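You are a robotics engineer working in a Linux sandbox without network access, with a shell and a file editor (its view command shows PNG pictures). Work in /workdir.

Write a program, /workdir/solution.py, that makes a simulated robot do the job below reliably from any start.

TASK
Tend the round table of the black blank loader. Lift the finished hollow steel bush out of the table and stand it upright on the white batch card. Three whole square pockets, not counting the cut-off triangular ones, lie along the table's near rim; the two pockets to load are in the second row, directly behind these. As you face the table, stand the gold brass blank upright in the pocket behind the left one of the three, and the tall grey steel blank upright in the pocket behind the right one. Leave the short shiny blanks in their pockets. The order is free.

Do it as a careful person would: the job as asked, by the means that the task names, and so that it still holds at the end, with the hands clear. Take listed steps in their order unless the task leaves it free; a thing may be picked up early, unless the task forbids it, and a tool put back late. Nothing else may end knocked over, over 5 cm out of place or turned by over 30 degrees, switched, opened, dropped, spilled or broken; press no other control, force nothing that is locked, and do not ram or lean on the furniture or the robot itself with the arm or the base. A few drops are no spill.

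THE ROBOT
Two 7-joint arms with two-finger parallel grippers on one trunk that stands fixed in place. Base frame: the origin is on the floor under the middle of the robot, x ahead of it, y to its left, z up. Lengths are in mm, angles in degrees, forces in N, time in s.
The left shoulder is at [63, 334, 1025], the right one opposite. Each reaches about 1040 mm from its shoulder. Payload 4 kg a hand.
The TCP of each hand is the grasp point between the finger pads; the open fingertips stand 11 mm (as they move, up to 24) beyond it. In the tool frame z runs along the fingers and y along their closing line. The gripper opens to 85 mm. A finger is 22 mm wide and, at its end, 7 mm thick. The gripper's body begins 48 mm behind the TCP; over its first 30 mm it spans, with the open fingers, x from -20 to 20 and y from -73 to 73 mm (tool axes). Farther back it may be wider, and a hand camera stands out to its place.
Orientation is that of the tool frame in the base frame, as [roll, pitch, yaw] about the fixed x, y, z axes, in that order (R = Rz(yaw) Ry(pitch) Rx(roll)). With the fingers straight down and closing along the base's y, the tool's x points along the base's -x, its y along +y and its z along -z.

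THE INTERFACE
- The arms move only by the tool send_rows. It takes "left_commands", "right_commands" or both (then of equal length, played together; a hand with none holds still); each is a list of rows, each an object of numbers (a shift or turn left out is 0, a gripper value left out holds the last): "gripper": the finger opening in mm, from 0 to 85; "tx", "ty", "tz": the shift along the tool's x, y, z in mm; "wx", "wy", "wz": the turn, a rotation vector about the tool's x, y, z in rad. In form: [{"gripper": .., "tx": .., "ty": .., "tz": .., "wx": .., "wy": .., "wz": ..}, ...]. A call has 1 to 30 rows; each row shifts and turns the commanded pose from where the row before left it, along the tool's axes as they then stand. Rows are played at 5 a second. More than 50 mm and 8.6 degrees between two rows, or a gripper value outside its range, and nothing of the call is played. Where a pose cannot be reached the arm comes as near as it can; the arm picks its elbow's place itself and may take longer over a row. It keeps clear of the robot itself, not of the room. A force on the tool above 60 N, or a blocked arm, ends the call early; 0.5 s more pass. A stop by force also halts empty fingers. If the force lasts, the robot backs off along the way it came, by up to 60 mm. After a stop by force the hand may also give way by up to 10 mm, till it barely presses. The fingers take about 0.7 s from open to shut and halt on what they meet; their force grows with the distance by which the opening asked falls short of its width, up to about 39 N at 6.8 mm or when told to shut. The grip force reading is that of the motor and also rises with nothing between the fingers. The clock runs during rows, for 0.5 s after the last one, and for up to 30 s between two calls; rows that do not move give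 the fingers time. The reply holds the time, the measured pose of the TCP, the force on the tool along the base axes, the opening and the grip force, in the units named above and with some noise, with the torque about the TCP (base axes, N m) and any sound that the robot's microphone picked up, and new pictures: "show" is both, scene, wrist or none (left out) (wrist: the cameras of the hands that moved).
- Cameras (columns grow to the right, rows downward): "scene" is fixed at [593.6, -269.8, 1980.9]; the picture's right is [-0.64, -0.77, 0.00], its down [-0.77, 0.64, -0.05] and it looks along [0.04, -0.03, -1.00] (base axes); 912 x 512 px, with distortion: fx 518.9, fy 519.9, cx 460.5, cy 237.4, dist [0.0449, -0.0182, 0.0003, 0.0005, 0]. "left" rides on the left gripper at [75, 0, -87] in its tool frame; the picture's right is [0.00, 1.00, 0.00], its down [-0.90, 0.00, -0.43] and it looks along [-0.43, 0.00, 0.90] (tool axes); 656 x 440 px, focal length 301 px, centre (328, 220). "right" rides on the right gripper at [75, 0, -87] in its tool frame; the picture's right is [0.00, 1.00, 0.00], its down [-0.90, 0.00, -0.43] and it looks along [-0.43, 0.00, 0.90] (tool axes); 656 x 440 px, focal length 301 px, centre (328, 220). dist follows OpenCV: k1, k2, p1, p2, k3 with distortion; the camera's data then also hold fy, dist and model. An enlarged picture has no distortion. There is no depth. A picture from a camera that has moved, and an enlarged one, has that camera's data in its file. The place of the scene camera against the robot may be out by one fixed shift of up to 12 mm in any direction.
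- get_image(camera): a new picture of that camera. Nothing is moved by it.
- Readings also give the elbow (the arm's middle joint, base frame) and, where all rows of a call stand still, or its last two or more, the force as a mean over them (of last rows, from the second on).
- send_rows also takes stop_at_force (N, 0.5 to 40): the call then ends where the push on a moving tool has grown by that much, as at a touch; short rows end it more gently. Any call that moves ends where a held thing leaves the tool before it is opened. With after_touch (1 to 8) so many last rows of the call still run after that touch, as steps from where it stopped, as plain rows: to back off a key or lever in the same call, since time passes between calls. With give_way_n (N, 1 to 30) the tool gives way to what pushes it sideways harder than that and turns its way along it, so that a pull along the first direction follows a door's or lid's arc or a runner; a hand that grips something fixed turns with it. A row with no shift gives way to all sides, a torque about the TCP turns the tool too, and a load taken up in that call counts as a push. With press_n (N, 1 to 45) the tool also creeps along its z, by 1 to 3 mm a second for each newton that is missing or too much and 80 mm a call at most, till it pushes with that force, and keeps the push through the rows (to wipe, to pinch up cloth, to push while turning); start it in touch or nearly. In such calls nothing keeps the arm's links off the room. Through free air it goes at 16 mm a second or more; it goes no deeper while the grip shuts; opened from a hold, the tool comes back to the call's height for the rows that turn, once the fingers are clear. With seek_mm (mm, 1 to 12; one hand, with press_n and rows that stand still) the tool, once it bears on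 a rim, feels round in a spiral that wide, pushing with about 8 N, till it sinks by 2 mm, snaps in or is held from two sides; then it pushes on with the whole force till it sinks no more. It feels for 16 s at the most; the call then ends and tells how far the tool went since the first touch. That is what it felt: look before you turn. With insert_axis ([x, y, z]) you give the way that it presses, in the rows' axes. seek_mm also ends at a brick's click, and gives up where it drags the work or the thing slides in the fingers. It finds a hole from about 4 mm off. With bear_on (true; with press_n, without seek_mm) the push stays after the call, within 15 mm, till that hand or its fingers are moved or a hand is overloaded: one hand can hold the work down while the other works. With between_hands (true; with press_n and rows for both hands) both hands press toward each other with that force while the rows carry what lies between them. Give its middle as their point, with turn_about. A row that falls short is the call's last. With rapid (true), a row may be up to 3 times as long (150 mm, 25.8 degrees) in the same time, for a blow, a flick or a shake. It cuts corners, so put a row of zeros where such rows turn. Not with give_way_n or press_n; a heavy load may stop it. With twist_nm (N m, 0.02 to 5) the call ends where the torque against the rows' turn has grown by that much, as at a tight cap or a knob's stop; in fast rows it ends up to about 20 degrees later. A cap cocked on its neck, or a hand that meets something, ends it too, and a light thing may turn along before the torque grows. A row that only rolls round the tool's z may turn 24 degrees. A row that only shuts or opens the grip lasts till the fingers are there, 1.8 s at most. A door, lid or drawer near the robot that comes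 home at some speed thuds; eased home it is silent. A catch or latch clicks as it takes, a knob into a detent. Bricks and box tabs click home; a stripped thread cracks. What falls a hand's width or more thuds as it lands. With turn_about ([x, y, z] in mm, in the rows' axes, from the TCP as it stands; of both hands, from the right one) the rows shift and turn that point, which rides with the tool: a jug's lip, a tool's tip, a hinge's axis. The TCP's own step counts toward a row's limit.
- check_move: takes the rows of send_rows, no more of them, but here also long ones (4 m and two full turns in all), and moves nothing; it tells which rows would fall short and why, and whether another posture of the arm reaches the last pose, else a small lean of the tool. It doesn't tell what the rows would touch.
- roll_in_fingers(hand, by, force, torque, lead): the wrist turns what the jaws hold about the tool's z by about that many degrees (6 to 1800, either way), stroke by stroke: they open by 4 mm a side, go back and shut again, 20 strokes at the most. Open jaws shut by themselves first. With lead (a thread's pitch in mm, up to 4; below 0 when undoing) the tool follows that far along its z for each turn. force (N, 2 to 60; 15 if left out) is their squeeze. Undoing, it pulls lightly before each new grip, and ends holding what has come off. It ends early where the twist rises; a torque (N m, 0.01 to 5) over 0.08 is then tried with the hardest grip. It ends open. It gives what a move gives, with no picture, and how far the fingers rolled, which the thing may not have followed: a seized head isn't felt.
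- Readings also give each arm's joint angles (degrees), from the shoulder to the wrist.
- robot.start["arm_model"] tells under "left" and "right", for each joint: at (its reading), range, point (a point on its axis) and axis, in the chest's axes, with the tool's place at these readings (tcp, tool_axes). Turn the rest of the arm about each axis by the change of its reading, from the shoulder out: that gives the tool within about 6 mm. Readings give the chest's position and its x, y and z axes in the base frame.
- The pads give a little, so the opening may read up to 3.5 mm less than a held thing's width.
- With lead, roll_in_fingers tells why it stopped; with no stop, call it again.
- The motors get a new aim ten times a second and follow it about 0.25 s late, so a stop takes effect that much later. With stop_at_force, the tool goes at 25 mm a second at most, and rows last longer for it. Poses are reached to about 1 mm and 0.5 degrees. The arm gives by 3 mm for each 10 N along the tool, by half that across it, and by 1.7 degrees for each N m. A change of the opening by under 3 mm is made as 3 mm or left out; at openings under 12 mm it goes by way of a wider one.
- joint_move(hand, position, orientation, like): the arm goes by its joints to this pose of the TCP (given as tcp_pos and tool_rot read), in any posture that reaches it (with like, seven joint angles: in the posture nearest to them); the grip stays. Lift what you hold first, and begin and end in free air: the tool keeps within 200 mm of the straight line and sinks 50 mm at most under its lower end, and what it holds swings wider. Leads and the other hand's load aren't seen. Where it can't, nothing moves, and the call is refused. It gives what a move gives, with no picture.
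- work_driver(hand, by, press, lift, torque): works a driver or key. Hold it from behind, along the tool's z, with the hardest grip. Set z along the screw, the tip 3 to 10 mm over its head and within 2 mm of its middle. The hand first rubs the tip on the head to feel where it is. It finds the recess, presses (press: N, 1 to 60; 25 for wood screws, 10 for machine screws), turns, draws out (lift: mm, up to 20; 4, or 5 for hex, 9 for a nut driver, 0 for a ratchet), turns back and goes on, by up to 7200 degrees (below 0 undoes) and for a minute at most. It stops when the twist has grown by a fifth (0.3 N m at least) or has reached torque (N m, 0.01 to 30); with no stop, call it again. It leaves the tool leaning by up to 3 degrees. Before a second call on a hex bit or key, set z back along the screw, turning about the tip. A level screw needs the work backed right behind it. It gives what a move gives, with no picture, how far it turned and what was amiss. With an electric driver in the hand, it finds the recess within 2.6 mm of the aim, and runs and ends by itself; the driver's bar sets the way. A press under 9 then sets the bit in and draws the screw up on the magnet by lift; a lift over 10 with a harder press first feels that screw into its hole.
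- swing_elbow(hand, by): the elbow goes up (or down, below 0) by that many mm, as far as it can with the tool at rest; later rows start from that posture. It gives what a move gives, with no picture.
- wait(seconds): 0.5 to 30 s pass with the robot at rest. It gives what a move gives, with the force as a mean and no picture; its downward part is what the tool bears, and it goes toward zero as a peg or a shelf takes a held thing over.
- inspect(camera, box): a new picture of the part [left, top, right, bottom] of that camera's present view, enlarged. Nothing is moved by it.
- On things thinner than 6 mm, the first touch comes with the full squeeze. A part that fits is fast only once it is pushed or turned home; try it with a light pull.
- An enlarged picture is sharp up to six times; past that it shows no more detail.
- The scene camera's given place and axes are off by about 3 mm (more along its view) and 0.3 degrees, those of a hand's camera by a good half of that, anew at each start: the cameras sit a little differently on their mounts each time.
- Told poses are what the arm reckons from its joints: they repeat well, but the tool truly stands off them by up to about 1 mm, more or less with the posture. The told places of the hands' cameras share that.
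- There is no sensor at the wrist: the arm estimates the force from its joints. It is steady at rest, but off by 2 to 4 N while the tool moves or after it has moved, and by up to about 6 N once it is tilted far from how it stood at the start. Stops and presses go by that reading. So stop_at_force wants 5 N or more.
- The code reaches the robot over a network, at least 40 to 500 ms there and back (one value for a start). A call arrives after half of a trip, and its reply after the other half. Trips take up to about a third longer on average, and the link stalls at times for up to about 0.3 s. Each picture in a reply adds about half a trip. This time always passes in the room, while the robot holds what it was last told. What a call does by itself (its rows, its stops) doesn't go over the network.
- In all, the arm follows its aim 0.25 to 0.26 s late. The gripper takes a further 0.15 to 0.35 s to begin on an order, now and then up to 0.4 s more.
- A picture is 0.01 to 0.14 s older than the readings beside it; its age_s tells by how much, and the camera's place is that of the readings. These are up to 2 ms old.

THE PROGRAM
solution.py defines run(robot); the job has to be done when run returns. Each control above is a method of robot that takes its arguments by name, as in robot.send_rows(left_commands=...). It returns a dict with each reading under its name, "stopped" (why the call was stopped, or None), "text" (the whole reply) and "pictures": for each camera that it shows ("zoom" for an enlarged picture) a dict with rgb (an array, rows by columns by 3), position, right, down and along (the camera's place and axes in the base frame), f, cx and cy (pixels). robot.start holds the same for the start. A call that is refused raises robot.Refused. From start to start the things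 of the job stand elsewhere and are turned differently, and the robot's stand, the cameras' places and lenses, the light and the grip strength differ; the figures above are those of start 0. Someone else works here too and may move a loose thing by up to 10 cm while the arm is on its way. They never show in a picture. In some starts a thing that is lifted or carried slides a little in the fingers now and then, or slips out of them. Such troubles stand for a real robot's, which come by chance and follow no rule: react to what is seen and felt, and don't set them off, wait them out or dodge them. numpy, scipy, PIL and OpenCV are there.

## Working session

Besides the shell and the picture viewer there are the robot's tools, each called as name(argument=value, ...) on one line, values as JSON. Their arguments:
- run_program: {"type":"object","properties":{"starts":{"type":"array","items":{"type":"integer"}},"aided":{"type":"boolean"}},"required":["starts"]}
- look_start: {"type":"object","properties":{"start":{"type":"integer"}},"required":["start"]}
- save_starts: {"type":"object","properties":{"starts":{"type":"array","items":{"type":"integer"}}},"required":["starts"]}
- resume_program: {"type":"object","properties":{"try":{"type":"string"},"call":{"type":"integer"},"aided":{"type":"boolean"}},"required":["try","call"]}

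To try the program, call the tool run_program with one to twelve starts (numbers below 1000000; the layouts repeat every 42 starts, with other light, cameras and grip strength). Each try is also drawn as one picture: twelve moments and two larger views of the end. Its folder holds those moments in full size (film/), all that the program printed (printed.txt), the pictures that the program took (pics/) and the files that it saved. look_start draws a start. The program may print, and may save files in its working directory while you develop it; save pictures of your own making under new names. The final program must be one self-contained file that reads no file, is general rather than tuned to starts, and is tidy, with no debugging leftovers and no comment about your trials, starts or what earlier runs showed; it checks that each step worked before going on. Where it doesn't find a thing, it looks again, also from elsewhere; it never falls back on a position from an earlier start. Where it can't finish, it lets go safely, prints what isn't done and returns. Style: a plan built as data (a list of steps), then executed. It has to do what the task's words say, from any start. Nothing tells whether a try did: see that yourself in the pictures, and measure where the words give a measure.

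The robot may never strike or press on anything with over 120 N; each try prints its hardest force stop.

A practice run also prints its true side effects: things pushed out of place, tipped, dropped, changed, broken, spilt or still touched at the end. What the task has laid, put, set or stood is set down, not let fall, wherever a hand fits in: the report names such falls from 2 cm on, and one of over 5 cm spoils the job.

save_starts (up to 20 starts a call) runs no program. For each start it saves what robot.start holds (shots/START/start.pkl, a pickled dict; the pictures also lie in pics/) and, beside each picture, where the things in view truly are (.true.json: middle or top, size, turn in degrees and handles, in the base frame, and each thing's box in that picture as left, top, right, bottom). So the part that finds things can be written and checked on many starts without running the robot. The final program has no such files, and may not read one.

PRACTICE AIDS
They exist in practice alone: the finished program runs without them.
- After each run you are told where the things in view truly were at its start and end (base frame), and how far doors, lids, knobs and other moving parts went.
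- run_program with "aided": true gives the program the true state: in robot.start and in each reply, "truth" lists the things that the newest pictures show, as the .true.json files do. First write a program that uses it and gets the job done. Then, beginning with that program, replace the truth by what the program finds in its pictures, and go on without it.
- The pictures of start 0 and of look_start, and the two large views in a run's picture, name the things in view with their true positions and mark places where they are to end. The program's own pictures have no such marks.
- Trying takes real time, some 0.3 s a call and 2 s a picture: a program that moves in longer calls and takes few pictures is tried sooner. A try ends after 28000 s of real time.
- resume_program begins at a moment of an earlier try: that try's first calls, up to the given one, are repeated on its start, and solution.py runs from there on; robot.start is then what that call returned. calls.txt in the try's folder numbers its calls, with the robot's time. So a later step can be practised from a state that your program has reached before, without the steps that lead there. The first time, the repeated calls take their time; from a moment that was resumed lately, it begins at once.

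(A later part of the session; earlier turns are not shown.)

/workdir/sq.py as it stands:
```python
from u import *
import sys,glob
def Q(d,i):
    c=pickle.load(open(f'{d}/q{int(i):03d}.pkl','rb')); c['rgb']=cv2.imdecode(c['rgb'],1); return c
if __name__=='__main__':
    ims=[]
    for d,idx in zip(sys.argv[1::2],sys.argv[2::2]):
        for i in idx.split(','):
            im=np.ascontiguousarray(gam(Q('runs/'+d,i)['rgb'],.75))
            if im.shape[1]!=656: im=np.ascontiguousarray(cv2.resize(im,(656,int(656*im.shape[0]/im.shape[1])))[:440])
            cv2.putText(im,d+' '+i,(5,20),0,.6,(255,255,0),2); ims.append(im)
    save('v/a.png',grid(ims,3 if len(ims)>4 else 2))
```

run_program(starts=[16,18,4,24,6,1], aided=true)

```text
start 16: the program ran to its end; ended at 517 s after 277 calls; force stops 0; side effects: none; picture: runs/009_start16/film.png
truly, at the start (base frame, mm): turned bush middle [789.0, -215.0, 932.0], turned 0.0 degrees; batch card middle [652.0, 175.0, 821.0], turned 6.0 degrees; steel blank middle [645.0, 367.0, 850.0], turned 90.0 degrees; second loading pocket top [807.0, -402.0, 916.0], turned -180.0 degrees; brass blank middle [638.0, 434.0, 860.0], turned -62.0 degrees; first loading pocket top [807.0, -218.0, 916.0], turned -180.0 degrees
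truly, at the end (base frame, mm): turned bush middle [652.0, 174.0, 842.0], turned -35.0 degrees; batch card middle [652.0, 175.0, 821.0], turned 7.0 degrees; steel blank middle [798.0, -404.0, 945.0], turned 54.0 degrees; second loading pocket top [807.0, -402.0, 916.0], turned -180.0 degrees; brass blank middle [794.0, -219.0, 954.0], turned -73.0 degrees; first loading pocket top [807.0, -218.0, 916.0], turned -180.0 degrees

start 18: the program ran to its end; ended at 334 s after 232 calls; force stops 0; side effects: none; picture: runs/009_start18/film.png
truly, at the start (base frame, mm): turned bush middle [739.0, -165.0, 932.0], turned 0.0 degrees; batch card middle [597.0, 230.0, 821.0], turned 38.0 degrees; steel blank middle [563.0, 355.0, 850.0], turned 9.0 degrees; second loading pocket top [757.0, -352.0, 916.0], turned -180.0 degrees; brass blank middle [582.0, 468.0, 860.0], turned 119.0 degrees; first loading pocket top [757.0, -168.0, 916.0], turned -180.0 degrees
truly, at the end (base frame, mm): turned bush middle [600.0, 232.0, 842.0], turned 35.0 degrees; batch card middle [597.0, 230.0, 821.0], turned 38.0 degrees; steel blank middle [749.0, -352.0, 945.0], turned -57.0 degrees; second loading pocket top [757.0, -352.0, 916.0], turned -180.0 degrees; brass blank middle [746.0, -167.0, 955.0], turned 99.0 degrees; first loading pocket top [757.0, -168.0, 916.0], turned -180.0 degrees

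start 4: the program ran to its end; ended at 345 s after 257 calls; force stops 0; side effects: none; picture: runs/009_start4/film.png
truly, at the start (base frame, mm): turned bush middle [739.0, -265.0, 932.0], turned 0.0 degrees; batch card middle [573.0, 130.0, 821.0], turned 75.0 degrees; steel blank middle [563.0, 311.0, 850.0], turned -36.0 degrees; second loading pocket top [757.0, -452.0, 916.0], turned -180.0 degrees; brass blank middle [580.0, 406.0, 860.0], turned 85.0 degrees; first loading pocket top [757.0, -268.0, 916.0], turned -180.0 degrees
truly, at the end (base frame, mm): turned bush middle [575.0, 131.0, 842.0], turned 8.0 degrees; batch card middle [573.0, 130.0, 821.0], turned 75.0 degrees; steel blank middle [749.0, -449.0, 945.0], turned -102.0 degrees; second loading pocket top [757.0, -452.0, 916.0], turned -180.0 degrees; brass blank middle [746.0, -267.0, 955.0], turned 89.0 degrees; first loading pocket top [757.0, -268.0, 916.0], turned -180.0 degrees

start 24: the program ran to its end; ended at 454 s after 327 calls; force stops 0; side effects: none; picture: runs/009_start24/film.png
truly, at the start (base frame, mm): turned bush middle [739.0, -265.0, 932.0], turned 0.0 degrees; batch card middle [574.0, 139.0, 821.0], turned 34.0 degrees; steel blank middle [570.0, 241.0, 850.0], turned 0.0 degrees; second loading pocket top [757.0, -452.0, 916.0], turned -180.0 degrees; brass blank middle [555.0, 304.0, 860.0], turned -107.0 degrees; first loading pocket top [757.0, -268.0, 916.0], turned -180.0 degrees
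truly, at the end (base frame, mm): turned bush middle [594.0, 99.0, 842.0], turned 5.0 degrees; batch card middle [594.0, 100.0, 821.0], turned 17.0 degrees; steel blank middle [749.0, -453.0, 945.0], turned -120.0 degrees; second loading pocket top [757.0, -452.0, 916.0], turned -180.0 degrees; brass blank middle [746.0, -270.0, 955.0], turned -118.0 degrees; first loading pocket top [757.0, -268.0, 916.0], turned -180.0 degrees

start 6: the program ran to its end; ended at 377 s after 256 calls; force stops 0; side effects: none; picture: runs/009_start6/film.png
truly, at the start (base frame, mm): turned bush middle [739.0, -315.0, 932.0], turned 0.0 degrees; batch card middle [625.0, 76.0, 821.0], turned 173.0 degrees; steel blank middle [551.0, 286.0, 850.0], turned -9.0 degrees; second loading pocket top [757.0, -502.0, 916.0], turned -180.0 degrees; brass blank middle [555.0, 356.0, 860.0], turned 24.0 degrees; first loading pocket top [757.0, -318.0, 916.0], turned -180.0 degrees
truly, at the end (base frame, mm): turned bush middle [629.0, 79.0, 842.0], turned -9.0 degrees; batch card middle [625.0, 76.0, 821.0], turned 173.0 degrees; steel blank middle [750.0, -501.0, 945.0], turned -54.0 degrees; second loading pocket top [757.0, -502.0, 916.0], turned -180.0 degrees; brass blank middle [746.0, -315.0, 955.0], turned 14.0 degrees; first loading pocket top [757.0, -318.0, 916.0], turned -180.0 degrees

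start 1: the program ran to its end; ended at 347 s after 232 calls; force stops 0; side effects: none; picture: runs/009_start1/film.png
truly, at the start (base frame, mm): turned bush middle [739.0, -265.0, 932.0], turned 0.0 degrees; batch card middle [570.0, 55.0, 821.0], turned 90.0 degrees; steel blank middle [590.0, 197.0, 850.0], turned 26.0 degrees; second loading pocket top [757.0, -452.0, 916.0], turned -180.0 degrees; brass blank middle [571.0, 322.0, 860.0], turned 77.0 degrees; first loading pocket top [757.0, -268.0, 916.0], turned -180.0 degrees
truly, at the end (base frame, mm): turned bush middle [568.0, 54.0, 842.0], turned -23.0 degrees; batch card middle [570.0, 55.0, 821.0], turned 90.0 degrees; steel blank middle [749.0, -449.0, 945.0], turned -33.0 degrees; second loading pocket top [757.0, -452.0, 916.0], turned -180.0 degrees; brass blank middle [746.0, -266.0, 955.0], turned 70.0 degrees; first loading pocket top [757.0, -268.0, 916.0], turned -180.0 degrees
```

```bash
cd /workdir && python lg.py runs/009_* | cut -c1-200
```

```text
== runs/009_start1
  41.1  pic 3 right [-167.2 554.5 -96. ]->[ 0. -92. 0.] cost 12.7 lean 56 
 134.5  pic 34 right [-12.6 95.2 -3.4]->[-203. -25. -96.] cost 14.5 lean 56 
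 134.5  pic 34 left [-12.6 95.2 -3.4]->[-203. -25. -96.] cost 9.2 lean 63 
 185.5  pic 51 right [-185.6 682.1 -96. ]->[ 0. 92. 0.] cost 8.9 lean 63 
 185.5  pic 51 left [-185.6 682.1 -96. ]->[ 0. 92. 0.] cost 9.6 lean 63 
 267.5  pic 81 right [-201.6 -23.8 -96. ]->[-187.2 412. -94. ] cost 11.8 lean 56 
 267.5  pic 81 left [-201.6 -23.8 -96. ]->[-187.2 412. -94. ] cost 7.8 lean 63 
   swings 4 qmin [ -70.  -36.  -82.   75. -162.  -67.  -31.] qmax [ 54.  60.  35. 136. 104. 103. 172.]
   steel blank [ -0.2 -89. 30.1] 15 brass blank [-0.5 94. 40.5] 15 bush [-2. -1. 21.] 0
== runs/009_start16
  43.0  pic 3 right [-159.8 677.4 -96. ]->[ 0. -92. 0.] cost 13.0 lean 63 
  81.0  held pic 9 0.87 d [-0.8  0.4 -5. ] ang 0.2 #31 at [-167.3  672.2  -37. ] [-2.6  0.4 -5.1] tilt 1/1
  94.6  pic 13 right [-203.7 647.5 -96. ]->[ 0. -92. 0.] cost 10.1 lean 63 
 184.2  pic 42 right [-14. 96.3 -3.8]->[-203. -25. -96.] cost 10.0 lean 56 
 184.2  pic 42 left [-14. 96.3 -3.8]->[-203. -25. -96.] cost 9.3 lean 63 
 242.9  pic 59 right [-165.3 742.6 -96. ]->[ 0. 92. 0.] cost 18.1 lean 63 
 242.9  pic 59 left [-165.3 742.6 -96. ]->[ 0. 92. 0.] cost 8.3 lean 63 
 278.5 PRINT brass blank to the left pocket: the brass blank is not where it was
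 306.2  pic 64 right [-166.8 743.3 -96. ]->[ 0. 92. 0.] cost 18.0 lean 63 
 306.2  pic 64 left [-166.8 743.3 -96. ]->[ 0. 92. 0.] cost 8.3 lean 63 
 401.4  pic 91 right [-205.1 -24.1 -96. ]->[-152. 488.1 -94. ] cost 7.8 lean 63 
 401.4  pic 91 left [-205.1 -24.1 -96. ]->[-152. 488.1 -94. ] cost 6.9 lean 63 
   swings 4 qmin [ -56.  -48.  -19.   60. -163.  -67. -116.] qmax [ 59.  67.  39. 134. 140.  53. 175.]
   steel blank [ -1.2 -94. 30.3] 15 brass blank [-2.7 91. 40.1] 15 bush [ 0. -1. 21.] 0
== runs/009_start18
  36.3  pic 3 right [-189.3 615.5 -96. ]->[ 0. -92. 0.] cost 12.7 lean 63 
  36.3  pic 3 left [-189.3 615.5 -96. ]->[ 0. -92. 0.] cost 17.7 lean 63 
 113.1  pic 31 right [-12.6 95.3 -3.4]->[-203. -25. -96.] cost 12.3 lean 56 
 113.1  pic 31 left [-12.6 95.3 -3.4]->[-203. -25. -96.] cost 6.2 lean 63 
 158.2  pic 48 right [-172.1 726.9 -96. ]->[ 0. 92. 0.] cost 19.1 lean 63 
 158.2  pic 48 left [-172.1 726.9 -96. ]->[ 0. 92. 0.] cost 10.2 lean 63 
 243.5  pic 75 right [-203.3 -23.9 -96. ]->[-155. 490.4 -94. ] cost 11.6 lean 63 
 243.5  pic 75 left [-203.3 -23.9 -96. ]->[-155. 490.4 -94. ] cost 8.9 lean 63 
   swings 3 qmin [ -56.  -40.  -24.   74. -164.  -71.  -33.] qmax [ 71.  61.  36. 136.  90.  51. 169.]
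   steel blank [ -0.2 -92. 30.1] 15 brass blank [-0.5 93. 40.5] 15 bush [ 3. 2. 21.] 0
== runs/009_start24
  37.4  pic 3 right [-184.5 600.6 -96. ]->[ 0. -92. 0.] cost 14.1 lean 56 
  70.3 MOVED batch card [-183.  499.  -95.] [-163.  460.  -95.] 0 17.0
  70.3  held pic 10 0.88 d [ -2.    0.1 -18. ] ang 1.0 #32 at [-205.6  546.3  -34. ] [ -3.4  -0.5 -18.5] tilt 0/0
  77.2  pic 12 right [-203.1 547.5 -96. ]->[ 0. -92. 0.] cost 12.5 lean 56 
 116.6  held pic 30 0.89 d [ -0.7  -0.3 -16. ] ang 0.8 #74 at [-207.4  148.9  -34.3] [ -3.1  -0.9 -14.8] tilt 0/0
 123.0  pic 32 right [-203.7 146.5 -96. ]->[ 0. -92. 0.] cost 12.8 lean 56 
 140.4  held pic 39 0.91 d [ -9.5  -0.1 -15.2] ang 0.5 #94 at [-208.9  -24.5  -37.5] [-11.4  -0.2 -15. ] tilt 0/0
 146.9  pic 41 right [-210.1 -24.7 -96. ]->[ 0. -92. 0.] cost 9.7 lean 56 
 175.5  held pic 47 0.94 d [  0.2  -0.2 -14.2] ang 1.0 #115 at [-208.4  -48.9  -37.6] [ -1.5   0.4 -14.9] tilt 0/0
 181.9  pic 49 right [-201.6 -46. -96. ]->[ 0. -92. 0.] cost 9.2 lean 56 
 217.0  pic 63 right [-12.6 95.3 -3.4]->[-203. -25. -96.] cost 14.5 lean 56 
 217.0  pic 63 left [-12.6 95.3 -3.4]->[-203. -25. -96.] cost 9.5 lean 63 
 286.3  pic 93 right [-200.2 665.2 -96. ]->[ 0. 92. 0.] cost 8.6 lean 63 
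 286.3  pic 93 left [-200.2 665.2 -96. ]->[ 0. 92. 0.] cost 9.6 lean 63 
 295.8 PRINT brass blank to the left pocket: the right arm did not get where it was sent
 295.8  pic 93 right [-200.2 665.2 -96. ]->[ 0. 92. 0.] cost 8.6 lean 63 
 295.8  pic 93 left [-200.2 665.2 -96. ]->[ 0. 92. 0.] cost 9.6 lean 63 
 380.8  pic 119 right [-202.1 -25.3 -96. ]->[-163.2 460.8 -94. ] cost 11.3 lean 56 
 380.8  pic 119 left [-202.1 -25.3 -96. ]->[-163.2 460.8 -94. ] cost 8.2 lean 63 
   swings 8 qmin [ -52.  -77.  -41.   89. -163.  -58.  -28.] qmax [176.  58. 175. 142.  99.  60. 176.]
   steel blank [ -0.2 -93. 30.1] 15 brass blank [-0.5 90. 40.5] 15 bush [ 0. -1. 21.] 0
== runs/009_start4
  38.3  pic 3 right [-195. 668.9 -96. ]->[ 0. -92. 0.] cost 13.5 lean 63 
 105.8  held pic 29 0.91 d [-1.  -0.7 -5.5] ang 0.7 #70 at [-101.1  -55.3   42.3] [-2.1 -0.  -4.7] tilt 16/15
 120.9  pic 35 right [-13.3 93.8 -3.6]->[-203. -25. -96.] cost 14.4 lean 56 
 120.9  pic 35 left [-13.3 93.8 -3.6]->[-203. -25. -96.] cost 9.2 lean 63 
 167.4  pic 52 right [-179.9 764.5 -96. ]->[ 0. 92. 0.] cost 11.1 lean 63 
 167.4  pic 52 left [-179.9 764.5 -96. ]->[ 0. 92. 0.] cost 10.2 lean 63 
 202.6  held pic 59 0.76 d [ 10.3   0.1 -17. ] ang 0.7 #139 at [-210.2  592.2  -38. ] [  7.9  -0.  -16.5] tilt 0/1
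 209.3  pic 61 right [-198.9 604.6 -96. ]->[ 0. 92. 0.] cost 8.5 lean 63 
 209.3  pic 61 left [-198.9 604.6 -96. ]->[ 0. 92. 0.] cost 8.9 lean 63 
 271.2  pic 91 right [-204.9 -24. -96. ]->[-182. 489.6 -94. ] cost 11.2 lean 56 
 271.2  pic 91 left [-204.9 -24. -96. ]->[-182. 489.6 -94. ] cost 8.6 lean 63 
   swings 5 qmin [ -66.  -35.  -46.   62. -165.  -68.  -76.] qmax [ 88.  68.  50. 136. 104.  51. 169.]
   steel blank [ -0.2 -89. 30.1] 15 brass blank [-0.5 93. 40.5] 15 bush [ 2. 1. 21.] 0
== runs/009_start6
  41.5  pic 3 right [-201.4 696.1 -96. ]->[ 0. -92. 0.] cost 13.2 lean 63 
  72.5 MOVED steel blank [-206.  696.  -66.] [-208.  699.  -66.] 0 -7.0
 113.3  held pic 25 0.94 d [  8.5  -0.  -12.5] ang 0.0 #65 at [-209.5  -18.5  -36. ] [ 10.5   0.2 -14.4] tilt 0/0
 121.0  pic 27 right [-196.4 -9.7 -96. ]->[ 0. -92. 0.] cost 10.4 lean 56 
 161.2  pic 42 right [-12.1 96.1 -3.2]->[-203. -25. -96.] cost 14.3 lean 56 
 161.2  pic 42 left [-12.1 96.1 -3.2]->[-203. -25. -96.] cost 14.2 lean 63 
 212.8  pic 60 right [-201. 766.2 -96. ]->[ 0. 92. 0.] cost 9.9 lean 63 
 212.8  pic 60 left [-201. 766.2 -96. ]->[ 0. 92. 0.] cost 11.7 lean 63 
 294.7  pic 89 right [-204.2 -22.3 -96. ]->[-126.9 487. -94. ] cost 11.9 lean 56 
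 294.7  pic 89 left [-204.2 -22.3 -96. ]->[-126.9 487. -94. ] cost 9.3 lean 63 
   swings 3 qmin [ -61.  -38.  -38.   79. -164.  -61.  -44.] qmax [ 64.  60.  35. 140. 102.  51. 169.]
   steel blank [ 0.7 -91. 29.8] 15 brass blank [-0.5 95. 40.5] 15 bush [ 4. 3. 21.] 0
```

```bash
cd /workdir && grep -n -B12 -A8 "MOVED batch" runs/009_start24/log.txt | cut -c1-220; python sq.py 009_start24 7,8,9,10,11,12; echo; grep -n -B12 -A6 "did not get" runs/009_start24/log.txt | cut -c1-200; echo; grep -n -B12 -A3 "not where" runs/009_start16/log.txt | cut -c1-200; echo;  grep -n -B6 -A4 "MOVED" runs/009_start6/log.txt | cut -c1-200; sed -n 28,50p runs/009_start16/log.txt | cut -c1-220
```

```text
30-  59.6 #22 r send 5 [-204.4  566.1  -27.2] az 65 ln 56 g 60.3 F [-1.4 -1.4  0.8] q [ 21  50 -28  97  32 -15   1] el [304 111 270]   
31-  59.6     find_part pic 5 brass blank r115 0.82 [-200.8  666.2  -56. ] ax [0. 0. 1.] err [ 0.8  1.2 -0. ] (0.1s)
32-  59.6     find_part pic 5 steel blank r15 0.88 [-186.1  603.   -66. ] ax [0. 0. 1.] err [ 0.6  1.  -0. ] (0.0s)
33-  62.5 #24 r send 9 [-188.4  598.1  -52.3] az 65 ln 56 g 60.1 F [-0.8 -2.2  1.8] q [ 24  56 -27  90  32 -14   1] el [318 138 241]   
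34-  62.5     find_part pic 6 brass blank r115 0.84 [-200.6  665.8  -56. ] ax [0. 0. 1.] err [ 1.   0.8 -0. ] (0.1s)
35-  62.5     find_part pic 6 steel blank r15 0.88 [-185.8  602.8  -66. ] ax [0. 0. 1.] err [ 0.9  0.8 -0. ] (0.1s)
36-  64.9 #26 r send 1 [-188.7  598.4  -51.7] az 65 ln 56 g 39.5 F [-0.9 -2.7  1.2] q [ 24  55 -27  90  31 -14   1] el [317 139 241]   
37-  64.9     find_held pic 7 0.97 d [-0.4 -1.  -1.3] ang 0.0 (0.1s)
38-  67.0 #28 r send 1 [-187.1  596.4  -37.4] az 65 ln 56 g 39.5 F [-1.5 -1.9 -5.9] q [ 23  54 -28  90  32 -12   1] el [315 130 248] HELDERR [-1.4 -0.7 -1.1] tilt 0/0  
39-  67.0     find_held pic 8 0.94 d [-0.2  0.3  0.1] ang 1.0 (0.3s)
40-  68.8 #30 r send 3 [-205.9  559.3  -38.6] az 60 ln 56 g 39.5 F [-0.4 -3.3 -6.2] q [ 28  48 -19 100  22 -21   2] el [280 145 280] HELDERR [-1.4  0.  -0.9] tilt 0/0  
41-  68.8     find_held pic 9 0.95 d [-0.1  0.3  0.1] ang 1.0 (0.4s)
42:  70.3 MOVED batch card [-183.  499.  -95.] [-163.  460.  -95.] 0 17.0
43-  70.3 #32 r send 1 [-205.6  546.3  -34. ] az 55 ln 56 g 39.5 F [-1.4 -6.2  4.1] q [ 33  46 -13 104  14 -24   2] el [257 161 293] HELDERR [ -3.4  -0.5 -18.5] tilt 0/0  
44-  70.3     find_held pic 10 0.88 d [ -2.    0.1 -18. ] ang 1.0 (0.3s)
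45-  72.2 #34 r send 2 [-206.1  544.6  -34.2] az 55 ln 57 g 39.5 F [-0.2 -2.2 -1.2] q [ 32  46 -13 104  14 -25   2] el [258 160 293] HELDERR [-0.8 -0.6 -0.3] tilt 0/0 STOP  the force on the tool changed by as muc 
46-  72.2     find_held pic 11 0.93 d [ 0.2 -0.1  0.5] ang 0.8 (0.3s)
47-  74.8 #36 r send 1 [-205.8  543.8  -36.2] az 55 ln 57 g 60.1 F [-0.8 -2.9 -0.9] q [ 32  46 -13 104  14 -25   2] el [259 160 292] HELDERR [-0.3  0.1  1.7] tilt 0/0  
48-  77.2 #37 r send 9 [-242.1  491.3   37.2] az 55 ln 56 g 60.1 F [-0.4 -2.9 -0.1] q [ 26  33 -18 114  17 -21   0] el [206  98 354]   
49-  77.2     find_card pic 12 0.31 [-154.6  546.6] err [ 8.2 85.7  1. ] (0.1s)
50-  77.2     find_part pic 12 brass blank r115 0.81 [-200.4  665.9  -56. ] ax [0. 0. 1.] err [ 1.2  0.9 -0. ] (0.1s)

255- 281.8     find_held pic 92 0.95 d [-0.4 -0.   0. ] ang 0.0 (0.4s)
256- 283.7 #210 r send 1 [-206.8  -27.8  -52.4] az 35 ln 56 g 52.5 F [-0.8 -2.1  0.6] q [121 -44 154 126 -95  36 168] el [ 166 -239  302] HELDERR [-2.3 -0.1 -0.1] tilt 0/0  
257- 286.3 #211 r send 10 [-259.   -63.8   23.8] az 35 ln 56 g 52.5 F [-1.9 -1.3  0.5] q [104 -32 146 127 -71  40 145] el [  71 -206  358]   
258- 286.3     find_card pic 93 0.77 [-163.2  460.8] err [-0.2 -0.2  1. ] (0.1s)
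259- 286.3     find_part pic 93 brass blank r115 0.00  (0.0s)
260- 286.3     find_part pic 93 bush r15 0.85 [-202.1  -25.3  -76. ] ax [0. 0. 1.] err [ 2.   0.7 -0. ] (0.1s)
261- 286.3     plan_transfer pic 93 right [-200.2  665.2  -96. ]->[ 0. 92.  0.] cost 8.6 lean 63 tcp [-6.   0.  41.7] (0.5s)
262- 286.3     plan_transfer pic 93 left [-200.2  665.2  -96. ]->[ 0. 92.  0.] cost 9.6 lean 63 tcp [-6.   0.  41.7] (0.5s)
263- 291.2 #213 r send 10 [-257.2  141.5  110.4] az 38 ln 58 g 52.5 F [-1.  -1.8 -0.1] q [120  -9 133 138 -97  37 138] el [ 45 -43 416]   
264- 293.3 #214 r send 10 [-256.4  340.3  111. ] az 42 ln 60 g 52.5 F [-1.  -0.9  0.8] q [ 175  -14  145  133 -162   24  176] el [100  11 409]   
265- 294.2 #215 r send 10 [-256.1  343.1  110.9] az 41 ln 60 g 52.5 F [-1.1 -0.7  1.6] q [ 176  -14  147  133 -162   24  176] el [100  13 409]   
266- 295.8 #216 r send 10 [-255.8  344.8  110.1] az 42 ln 60 g 52.5 F [-1.7 -0.4  1.3] q [ 175  -14  146  132 -161   23  175] el [102  11 408]   
267: 295.8 PRINT brass blank to the left pocket: the right arm did not get where it was sent
268- 295.8     plan_transfer pic 93 right [-200.2  665.2  -96. ]->[ 0. 92.  0.] cost 8.6 lean 63 tcp [-6.   0.  41.7] (0.5s)
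269- 295.8     plan_transfer pic 93 left [-200.2  665.2  -96. ]->[ 0. 92.  0.] cost 9.6 lean 63 tcp [-6.   0.  41.7] (0.5s)
270- 300.2 #217 r send 10 [-315.4   99.2  233.6] az 13 ln 53 g 52.5 F [-1.5 -1.8 -1.4] q [137  28 161 128 -56  45  63] el [-135  153  369]   
271- 301.6 #218 r send 4 [-339.1    1.1  282.2] az 0 ln 50 g 52.5 F [-1.1 -0.9 -0.2] q [129  30 170 118 -44  56  54] el [-116  177  365]   
272- 309.7 #219 r join 0 [-338.1    1.2  284.3] az 0 ln 50 g 52.5 F [-0.3 -0.6  1.8] q [  1 -27   7 117  -4  40   9] el [-191   -4  375]   
273- 313.8 #220 r join 0 [-158.4   11.   104. ] az -0 ln 60 g 52.8 F [-0.7 -1.1  2.3] q [ -6  13  -2 132   8 -26  -5] el [ 94 -13 410]   

168- 267.1 #140 l send 5 [-231.4  773.3   15.3] az -25 ln 63 g 85.1 F [-0.4 -0.5  0.1] q [-48  36  -6 123  80 -54 -23] el [164 184 339]   
169- 268.6 #141 l send 1 [-231.3  773.3   14.9] az -25 ln 63 g 50.4 F [-1.2 -0.2  0.1] q [-47  36  -6 123  80 -54 -23] el [164 184 339]   
170- 268.6     find_part pic 60 bush r115 0.00  (0.0s)
171- 268.6     find_part pic 60 brass blank r15 0.78 [-166.7  745.6  -56. ] ax [0. 0. 1.] err [-1.2 -1.6  0. ] (0.1s)
172- 271.3 #143 l send 5 [-206.2  763.3  -35.4] az -25 ln 63 g 50.4 F [-2.2 -0.5 -0.4] q [-44  45  -6 121  72 -54 -14] el [209 207 299]   
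173- 271.3     find_part pic 61 bush r115 0.00  (0.0s)
174- 271.3     find_part pic 61 brass blank r15 0.68 [-167.7  746.5  -56. ] ax [0. 0. 1.] err [-2.2 -0.7  0. ] (0.1s)
175- 274.9 #145 l send 9 [-173.1  749.5  -54.4] az -25 ln 63 g 50.4 F [-2.3 -1.5 -1.4] q [-40  48  -7 118  68 -52 -12] el [237 204 279]   
176- 274.9     find_part pic 62 bush r115 0.00  (0.0s)
177- 274.9     find_part pic 62 brass blank r15 0.55 [-167.1  745.1  -56. ] ax [0. 0. 1.] err [-1.6 -2.1  0. ] (0.1s)
178- 274.9     find_part pic 62 brass blank r130 0.56 [-167.   745.1  -56. ] ax [0. 0. 1.] err [-1.5 -2.2  0. ] (0.2s)
179- 278.5 #147 l send 9 [-232.2  773.6   14. ] az -25 ln 63 g 50.4 F [-0.4 -0.5 -2.2] q [-48  36  -6 123  80 -53 -21] el [162 185 339]   
180: 278.5 PRINT brass blank to the left pocket: the brass blank is not where it was
181- 281.6 #148 l send 10 [-388.4  793.2  259.1] az -3 ln 47 g 50.4 F [-2.   1.1 -0.6] q [ -54  -15   -2  113  136  -59 -110] el [-67 -86 407]   
182- 282.7 #149 l send 1 [-403.9  795.7  283.6] az -0 ln 45 g 50.4 F [-1.1  0.4  0.2] q [ -56  -17   -2  108  140  -64 -116] el [-73 -99 403]   
183- 292.9 #150 l join 0 [-403.6  794.6  283.7] az -0 ln 45 g 50.4 F [-1.6  0.2  0.1] q [ 11 -26  35 110  -5  50  28] el [-175   38  380]   

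32-  66.8 #24 r send 5 [-234.6  662.6  -32.9] az 50 ln 63 g 60.5 F [ 1.7 -2.9 -0.8] q [ 37  52 -24 102 -16 -38  29] el [269 198 258]   
33-  66.8     find_part pic 5 brass blank r115 0.73 [-201.2  766.   -56. ] ax [0. 0. 1.] err [-2.6  1.  -0. ] (0.1s)
34-  66.8     find_part pic 5 steel blank r15 0.83 [-205.4  695.4  -66. ] ax [0. 0. 1.] err [-2.5  0.4 -0. ] (0.1s)
35-  69.9 #26 r send 9 [-210.7  691.7  -53.1] az 50 ln 63 g 60.5 F [ 2.2 -1.5  0. ] q [ 39  57 -22  94 -17 -35  30] el [277 219 231]   
36-  69.9     find_part pic 6 brass blank r115 0.78 [-201.   766.2  -56. ] ax [0. 0. 1.] err [-2.3  1.2 -0. ] (0.1s)
37-  69.9     find_part pic 6 steel blank r15 0.84 [-205.2  695.2  -66. ] ax [0. 0. 1.] err [-2.3  0.2 -0. ] (0.1s)
38:  72.5 MOVED steel blank [-206.  696.  -66.] [-208.  699.  -66.] 0 -7.0
39-  72.5 #28 r send 1 [-210.1  691.   -52.8] az 50 ln 63 g 39.7 F [ 4.3 -3.6 -0.2] q [ 38  57 -23  94 -16 -35  30] el [279 218 231]   
40-  72.5     find_held pic 7 0.93 d [ 0.7  2.4 -1. ] ang 0.0 (0.2s)
41-  74.0 #30 r send 1 [-205.7  690.5  -43.1] az 50 ln 63 g 39.7 F [ 2.2 -0.9 -7.2] q [ 39  56 -22  93 -17 -32  30] el [274 215 239] HELDERR [ 1.5  0.4 -1.2] tilt 1/0  
42-  74.0     find_held pic 8 0.94 d [-0.6  1.8  2. ] ang 0.5 (0.4s)
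  66.8 #21 r send 1 [-219.8  635.6   14.9] az 35 ln 63 g 60.5 F [-1.2  0.6  1.7] q [ 58  53  -1  77 -62 -24  50] el [184 286 251]   
  66.8     find_part pic 4 brass blank r115 0.81 [-165.   744.5  -56. ] ax [0. 0. 1.] err [ 0.5 -2.7  0. ] (0.1s)
  66.8     find_part pic 4 steel blank r15 0.84 [-159.1  678.2  -66. ] ax [0. 0. 1.] err [-0.2 -2.   0. ] (0.1s)
  69.8 #23 r send 5 [-194.2  653.5  -34.7] az 35 ln 63 g 60.5 F [-1.2  1.8  3. ] q [ 57  61  -1  70 -59 -24  47] el [206 308 203]   
  69.8     find_part pic 5 brass blank r115 0.69 [-164.4  743.9  -56. ] ax [0. 0. 1.] err [ 1.1 -3.4  0. ] (0.1s)
  69.8     find_part pic 5 steel blank r15 0.80 [-158.9  678.1  -66. ] ax [0. 0. 1.] err [-0.1 -2.1  0. ] (0.0s)
  73.4 #25 r send 9 [-163.4  674.7  -54.5] az 35 ln 63 g 60.5 F [-3.4  0.3  0.2] q [ 57  67   2  60 -68 -19  55] el [216 325 164]   
  73.4     find_part pic 6 brass blank r115 0.63 [-165.   742.1  -56. ] ax [0. 0. 1.] err [ 0.6 -5.1  0. ] (0.1s)
  73.4     find_part pic 6 steel blank r15 0.69 [-158.5  678.5  -66. ] ax [0. 0. 1.] err [ 0.4 -1.7  0. ] (0.1s)
  76.4 #27 r send 1 [-164.   675.1  -53.9] az 35 ln 63 g 39.6 F [-3.  -0.4  0.7] q [ 57  67   2  60 -68 -19  55] el [215 325 165]   
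  76.4     find_held pic 7 0.94 d [ 2.7 -1.4 -3.4] ang 0.0 (0.2s)
  78.4 #29 r send 1 [-168.3  672.   -49.7] az 35 ln 62 g 39.6 F [-0.4  0.8 -5.5] q [ 57  66   2  61 -69 -19  57] el [212 323 172] HELDERR [-1.7  0.3 -0.5] tilt 1/1  
  78.4     find_held pic 8 0.85 d [ 0.5 -0.2  4.7] ang 0.2 (0.3s)
  81.0 #31 r send 1 [-167.3  672.2  -37. ] az 35 ln 64 g 39.6 F [-0.4 -0.4 -5.2] q [ 57  65   2  62 -66 -20  54] el [211 320 178] HELDERR [-2.6  0.4 -5.1] tilt 1/1  
  81.0     find_held pic 9 0.87 d [-0.8  0.4 -5. ] ang 0.2 (0.3s)
  83.2 #33 r send 1 [-167.3  672.3  -41.5] az 35 ln 64 g 39.6 F [-1.1  0.6 -3.7] q [ 57  65   2  62 -65 -20  53] el [213 321 175] HELDERR [-1.  -0.6 -0.6] tilt 1/0  
  83.2     find_held pic 10 0.84 d [ 0.5 -0.2  0. ] ang 0.0 (0.3s)
  85.9 #35 r send 4 [-209.9  645.2  -41.4] az 35 ln 64 g 39.6 F [-1.   1.8 -5.1] q [ 56  60  -4  74 -53 -28  42] el [208 304 208] HELDERR [-1.2 -0.1  0.4] tilt 1/0  
  85.9     find_held pic 11 0.86 d [ 0.5 -0.4  0.6] ang 0.0 (0.3s)
  89.3 #37 r send 7 [-209.8  644.7  -53.8] az 35 ln 64 g 39.6 F [-2.   0.5  0.4] q [ 56  62  -4  74 -51 -29  41] el [212 307 200] HELDERR [-1.   0.3 -0.2] tilt 0/0 STOP  the force on the tool changed by as muc 
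  89.3     find_held pic 12 0.87 d [ 0.4 -0.2  0.3] ang 0.0 (0.3s)
  91.9 #39 r send 1 [-209.8  644.8  -53.3] az 35 ln 64 g 59.9 F [-1.9  0.4  2.4] q [ 56  62  -4  74 -51 -29  41] el [212 307 200] HELDERR [-1.1  0.3 -0.7] tilt 0/0  
  94.6 #40 r send 9 [-263.8  606.4   15.1] az 35 ln 64 g 59.9 F [-0.7  0.7 -0.1] q [ 58  49  -5  89 -53 -32  40] el [172 270 276]   
```

View /workdir/v/a.png

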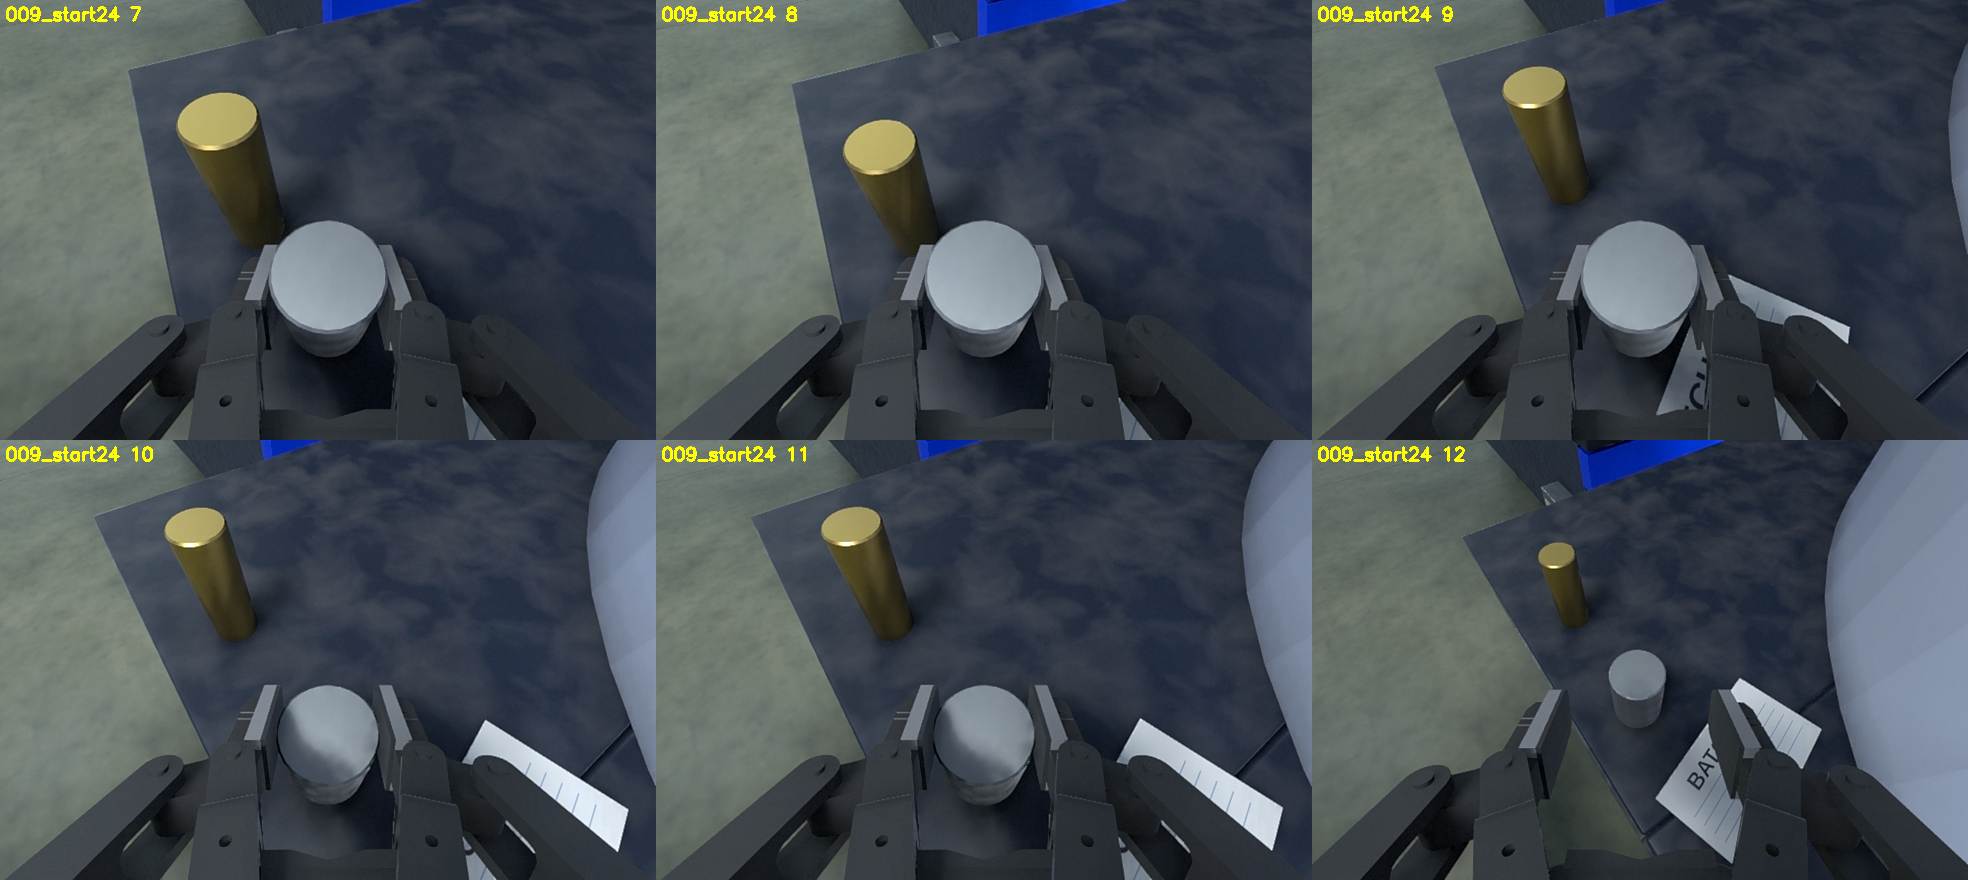

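```bash
cd /workdir && grep " #" runs/009_start24/log.txt | awk '$1>135 && $1<235' | sed 's/HELDERR.*//' | cut -c1-170; python sq.py 009_start16 60,61,62,6
```

```text
 135.4 #90 r send 1 [-210.4  149.5  -39.9] az -30 ln 56 g 39.5 F [-1.5 -1.8 -3.7] q [ 63  42  28 124 -88 -34  19] el [134 253 311] 
 137.8 #92 r send 6 [-209.4   62.2  -39.6] az -35 ln 56 g 39.5 F [-0.7 -0.1 -5. ] q [ 55  41  31 130 -72 -33   6] el [166 227 315] 
 140.4 #94 r send 6 [-208.9  -24.5  -37.5] az -40 ln 56 g 39.5 F [-3.3  2.6  4.9] q [ 43  40  31 133 -59 -34  -2] el [204 185 320] 
 142.3 #96 r send 2 [-209.8  -25.6  -37.3] az -40 ln 56 g 39.5 F [-3.1 -0.1 -0.7] q [ 43  40  31 133 -59 -34  -2] el [205 186 319] 
 144.4 #98 r send 1 [-208.6  -26.7  -38.5] az -40 ln 56 g 59.5 F [-2.  -0.3  1.7] q [ 43  40  31 133 -58 -34  -2] el [207 185 318] 
 146.9 #99 r send 9 [-254.7   13.1   37.6] az -40 ln 56 g 59.5 F [-0.8 -1.3  1.5] q [ 61  26  40 135 -88 -34  28] el [ 96 163 377]   
 151.4 #101 r send 10 [-261.   -36.4  109.3] az 8 ln 56 g 59.5 F [-0.6 -2.7 -1.3] q [ 72 -24  84 142  10 -11  20] el [ -40 -155  388]   
 154.1 #102 r swin 0 [-261.2  -36.4  109.3] az 7 ln 56 g 59.5 F [ 0.  -1.1 -1.1] q [ 68 -13  89 142  56 -18 -26] el [-23 -86 411]   
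 156.6 #103 r send 7 [-266.1  -63.6   23.7] az 35 ln 56 g 59.5 F [-0.7 -2.2 -0.5] q [ 82 -77  83 129  70  32   8] el [ -45 -404   98]   
 161.7 #104 r swin 0 [-265.6  -64.4   24. ] az 35 ln 56 g 59.5 F [-0.7 -1.6 -0.9] q [ 86 -46 115 129 -45  18 121] el [  -8 -297  295]   
 163.7 #106 r send 5 [-242.9  -46.5  -29. ] az 35 ln 56 g 59.5 F [-0.1 -1.6 -1.3] q [ 92 -60 114 130 -44   4 125] el [  26 -358  214]   
 166.9 #107 r swin 0 [-243.   -47.   -28.9] az 35 ln 56 g 59.5 F [-0.4 -2.4 -1. ] q [118 -38 160 129 -86  43 162] el [ 139 -217  331]   
 169.7 #109 r send 9 [-214.4  -26.6  -52.2] az 35 ln 56 g 59.5 F [-0.3 -0.8  1. ] q [118 -45 151 128 -95  34 170] el [ 156 -248  300]   
 171.8 #111 r send 1 [-214.6  -26.5  -51.8] az 35 ln 56 g 39.5 F [-3.2 -0.7  3.8] q [118 -45 151 128 -95  34 169] el [ 155 -248  300]   
 173.2 #113 r send 1 [-215.5  -28.5  -40.5] az 35 ln 56 g 39.5 F [-1.4 -1.1 -5.2] q [117 -43 150 128 -93  34 166] el [ 146 -242  310] 
 175.5 #115 r send 2 [-208.4  -48.9  -37.6] az 30 ln 56 g 39.5 F [-0.7 -0.1  3. ] q [ 117  -42  151  128 -100   35  169] el [ 144 -240  312] 
 177.5 #117 r send 3 [-208.6  -49.7  -37.6] az 30 ln 56 g 39.5 F [-2.  -2.5 -2.4] q [ 117  -42  151  128 -100   35  169] el [ 143 -240  312] 
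 179.4 #119 r send 1 [-208.4  -49.6  -37.6] az 30 ln 57 g 60.1 F [-1.1 -2.4 -0.6] q [ 117  -43  151  128 -100   35  170] el [ 144 -243  310] 
 181.9 #120 r send 9 [-262.7  -81.2   38.4] az 30 ln 58 g 60.1 F [-0.5 -2.  -0.9] q [101 -30 146 130 -76  41 146] el [  56 -196  367]   
 183.8 #122 r send 1 [-260.5  -79.7   23.4] az 30 ln 56 g 60.1 F [ 0.7 -2.9  0.7] q [102 -32 146 129 -76  39 148] el [  62 -208  359]   
 185.8 #124 r send 5 [-237.   -65.3  -29. ] az 30 ln 56 g 60.1 F [-0.4 -2.4  0.5] q [108 -42 146 130 -92  32 166] el [ 103 -256  316]   
 188.6 #126 r send 9 [-206.8  -48.8  -52.9] az 30 ln 56 g 60.1 F [-1.1 -3.2  0.7] q [ 115  -46  147  128 -103   31  175] el [ 143 -264  293]   
 190.9 #128 r send 1 [-206.1  -49.1  -52.2] az 30 ln 56 g 39.5 F [-0.4 -2.   0.8] q [ 115  -46  147  128 -103   31  175] el [ 142 -264  293]   
 192.2 #130 r send 1 [-206.7  -49.2  -40.7] az 30 ln 56 g 39.5 F [-1.  -1.5 -6.5] q [ 114  -44  146  128 -100   30  170] el [ 134 -256  303] 
 193.7 #132 r send 1 [-207.4  -49.5  -39. ] az 30 ln 56 g 39.5 F [-0.3 -1.6 -5.9] q [ 114  -44  146  128 -100   30  170] el [ 133 -255  305] 
 195.8 #134 r send 4 [-208.9  -50.2   33.9] az 30 ln 56 g 39.5 F [-1.7 -2.1 -6.6] q [109 -32 140 126 -82  32 144] el [  88 -202  357] 
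 199.3 #136 r send 9 [-155.5  -48.2   30.6] az 22 ln 70 g 39.5 F [-0.9 -2.1 -5.7] q [ 136  -38  173  129 -114   60  176] el [ 198 -162  333] 
 202.6 #138 r send 10 [-100.   -61.6   45.7] az 13 ln 71 g 39.5 F [-0.8 -1.4 -5.3] q [ 140  -37  168  125 -131   53  174] el [ 208 -145  335] 
 204.7 #140 r send 4 [-81.6 -79.1  51. ] az 5 ln 71 g 39.5 F [-1.1 -1.4 -4.9] q [ 147  -36  171  125 -146   52  175] el [ 218 -118  339] 
 207.0 #142 r send 5 [-46.2 -91.7  59.4] az -0 ln 71 g 39.5 F [-1.6 -0.4 -3.2] q [ 152  -37  172  120 -154   48  174] el [ 230 -100  337] 
 209.0 #144 r send 3 [-23.7 -92.   66.2] az -0 ln 71 g 39.5 F [-2.3 -0.9 -3.7] q [ 153  -37  171  115 -154   44  173] el [235 -98 334] 
 212.7 #146 r send 12 [-17.5 -91.7  41.4] az -0 ln 71 g 39.5 F [-1.8 -0.8 -1.2] q [ 153  -41  172  115 -156   47  175] el [ 255 -105  317] 
 214.6 #148 r send 1 [-17.4 -91.8  41.8] az 0 ln 71 g 60.1 F [-2.  -0.9  1.7] q [ 153  -41  172  115 -155   47  175] el [ 255 -106  317] 
 217.0 #149 r send 9 [-88.8 -92.4  99.9] az 0 ln 71 g 60.1 F [-0.9 -1.4  1.6] q [ 146  -28  169  126 -150   45  171] el [176 -92 370]   
 219.9 #151 r send 6 [-88.4  55.9 100.9] az 31 ln 69 g 60.1 F [ 0.9 -2.   1. ] q [ 139  -32  154  118 -111   40  162] el [ 177 -129  358]   
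 221.1 #152 r send 1 [-88.8  55.8 100.1] az 31 ln 69 g 52.0 F [ 1.4 -1.2  0.5] q [ 139  -32  154  118 -111   40  163] el [ 177 -130  358]   
 223.4 #154 r send 5 [-61.7  73.1  52.7] az 31 ln 69 g 52.0 F [-1.4 -0.8  0.3] q [ 144  -40  155  116 -120   40  174] el [ 228 -140  324]   
 226.2 #156 r send 9 [-27.7  93.   37.6] az 31 ln 69 g 52.0 F [-1.9 -2.1 -0.8] q [ 150  -44  157  110 -123   39  174] el [ 258 -128  305]   
 227.9 #158 r send 1 [-27.9  93.4  38. ] az 31 ln 69 g 31.2 F [-1.5 -1.9 -0.2] q [ 150  -44  157  110 -123   38  175] el [ 258 -127  306]   
 230.3 #160 r send 6 [-16.7  89.1  43.9] az 31 ln 68 g 31.2 F [-1.  -2.1 -0.7] q [ 149  -44  156  108 -121   36  172] el [ 258 -131  305] 
 232.6 #162 r send 5 [-22.1  88.9  66.4] az 31 ln 69 g 31.2 F [ 0.  -2.5 -2.4] q [ 148  -41  154  108 -119   35  169] el [ 240 -129  319] 
 234.8 #164 r send 4 [-45.2  88.7  60.5] az 31 ln 68 g 31.2 F [-0.1 -3.1 -1.1] q [ 147  -40  155  113 -121   37  172] el [ 233 -128  325] 
```

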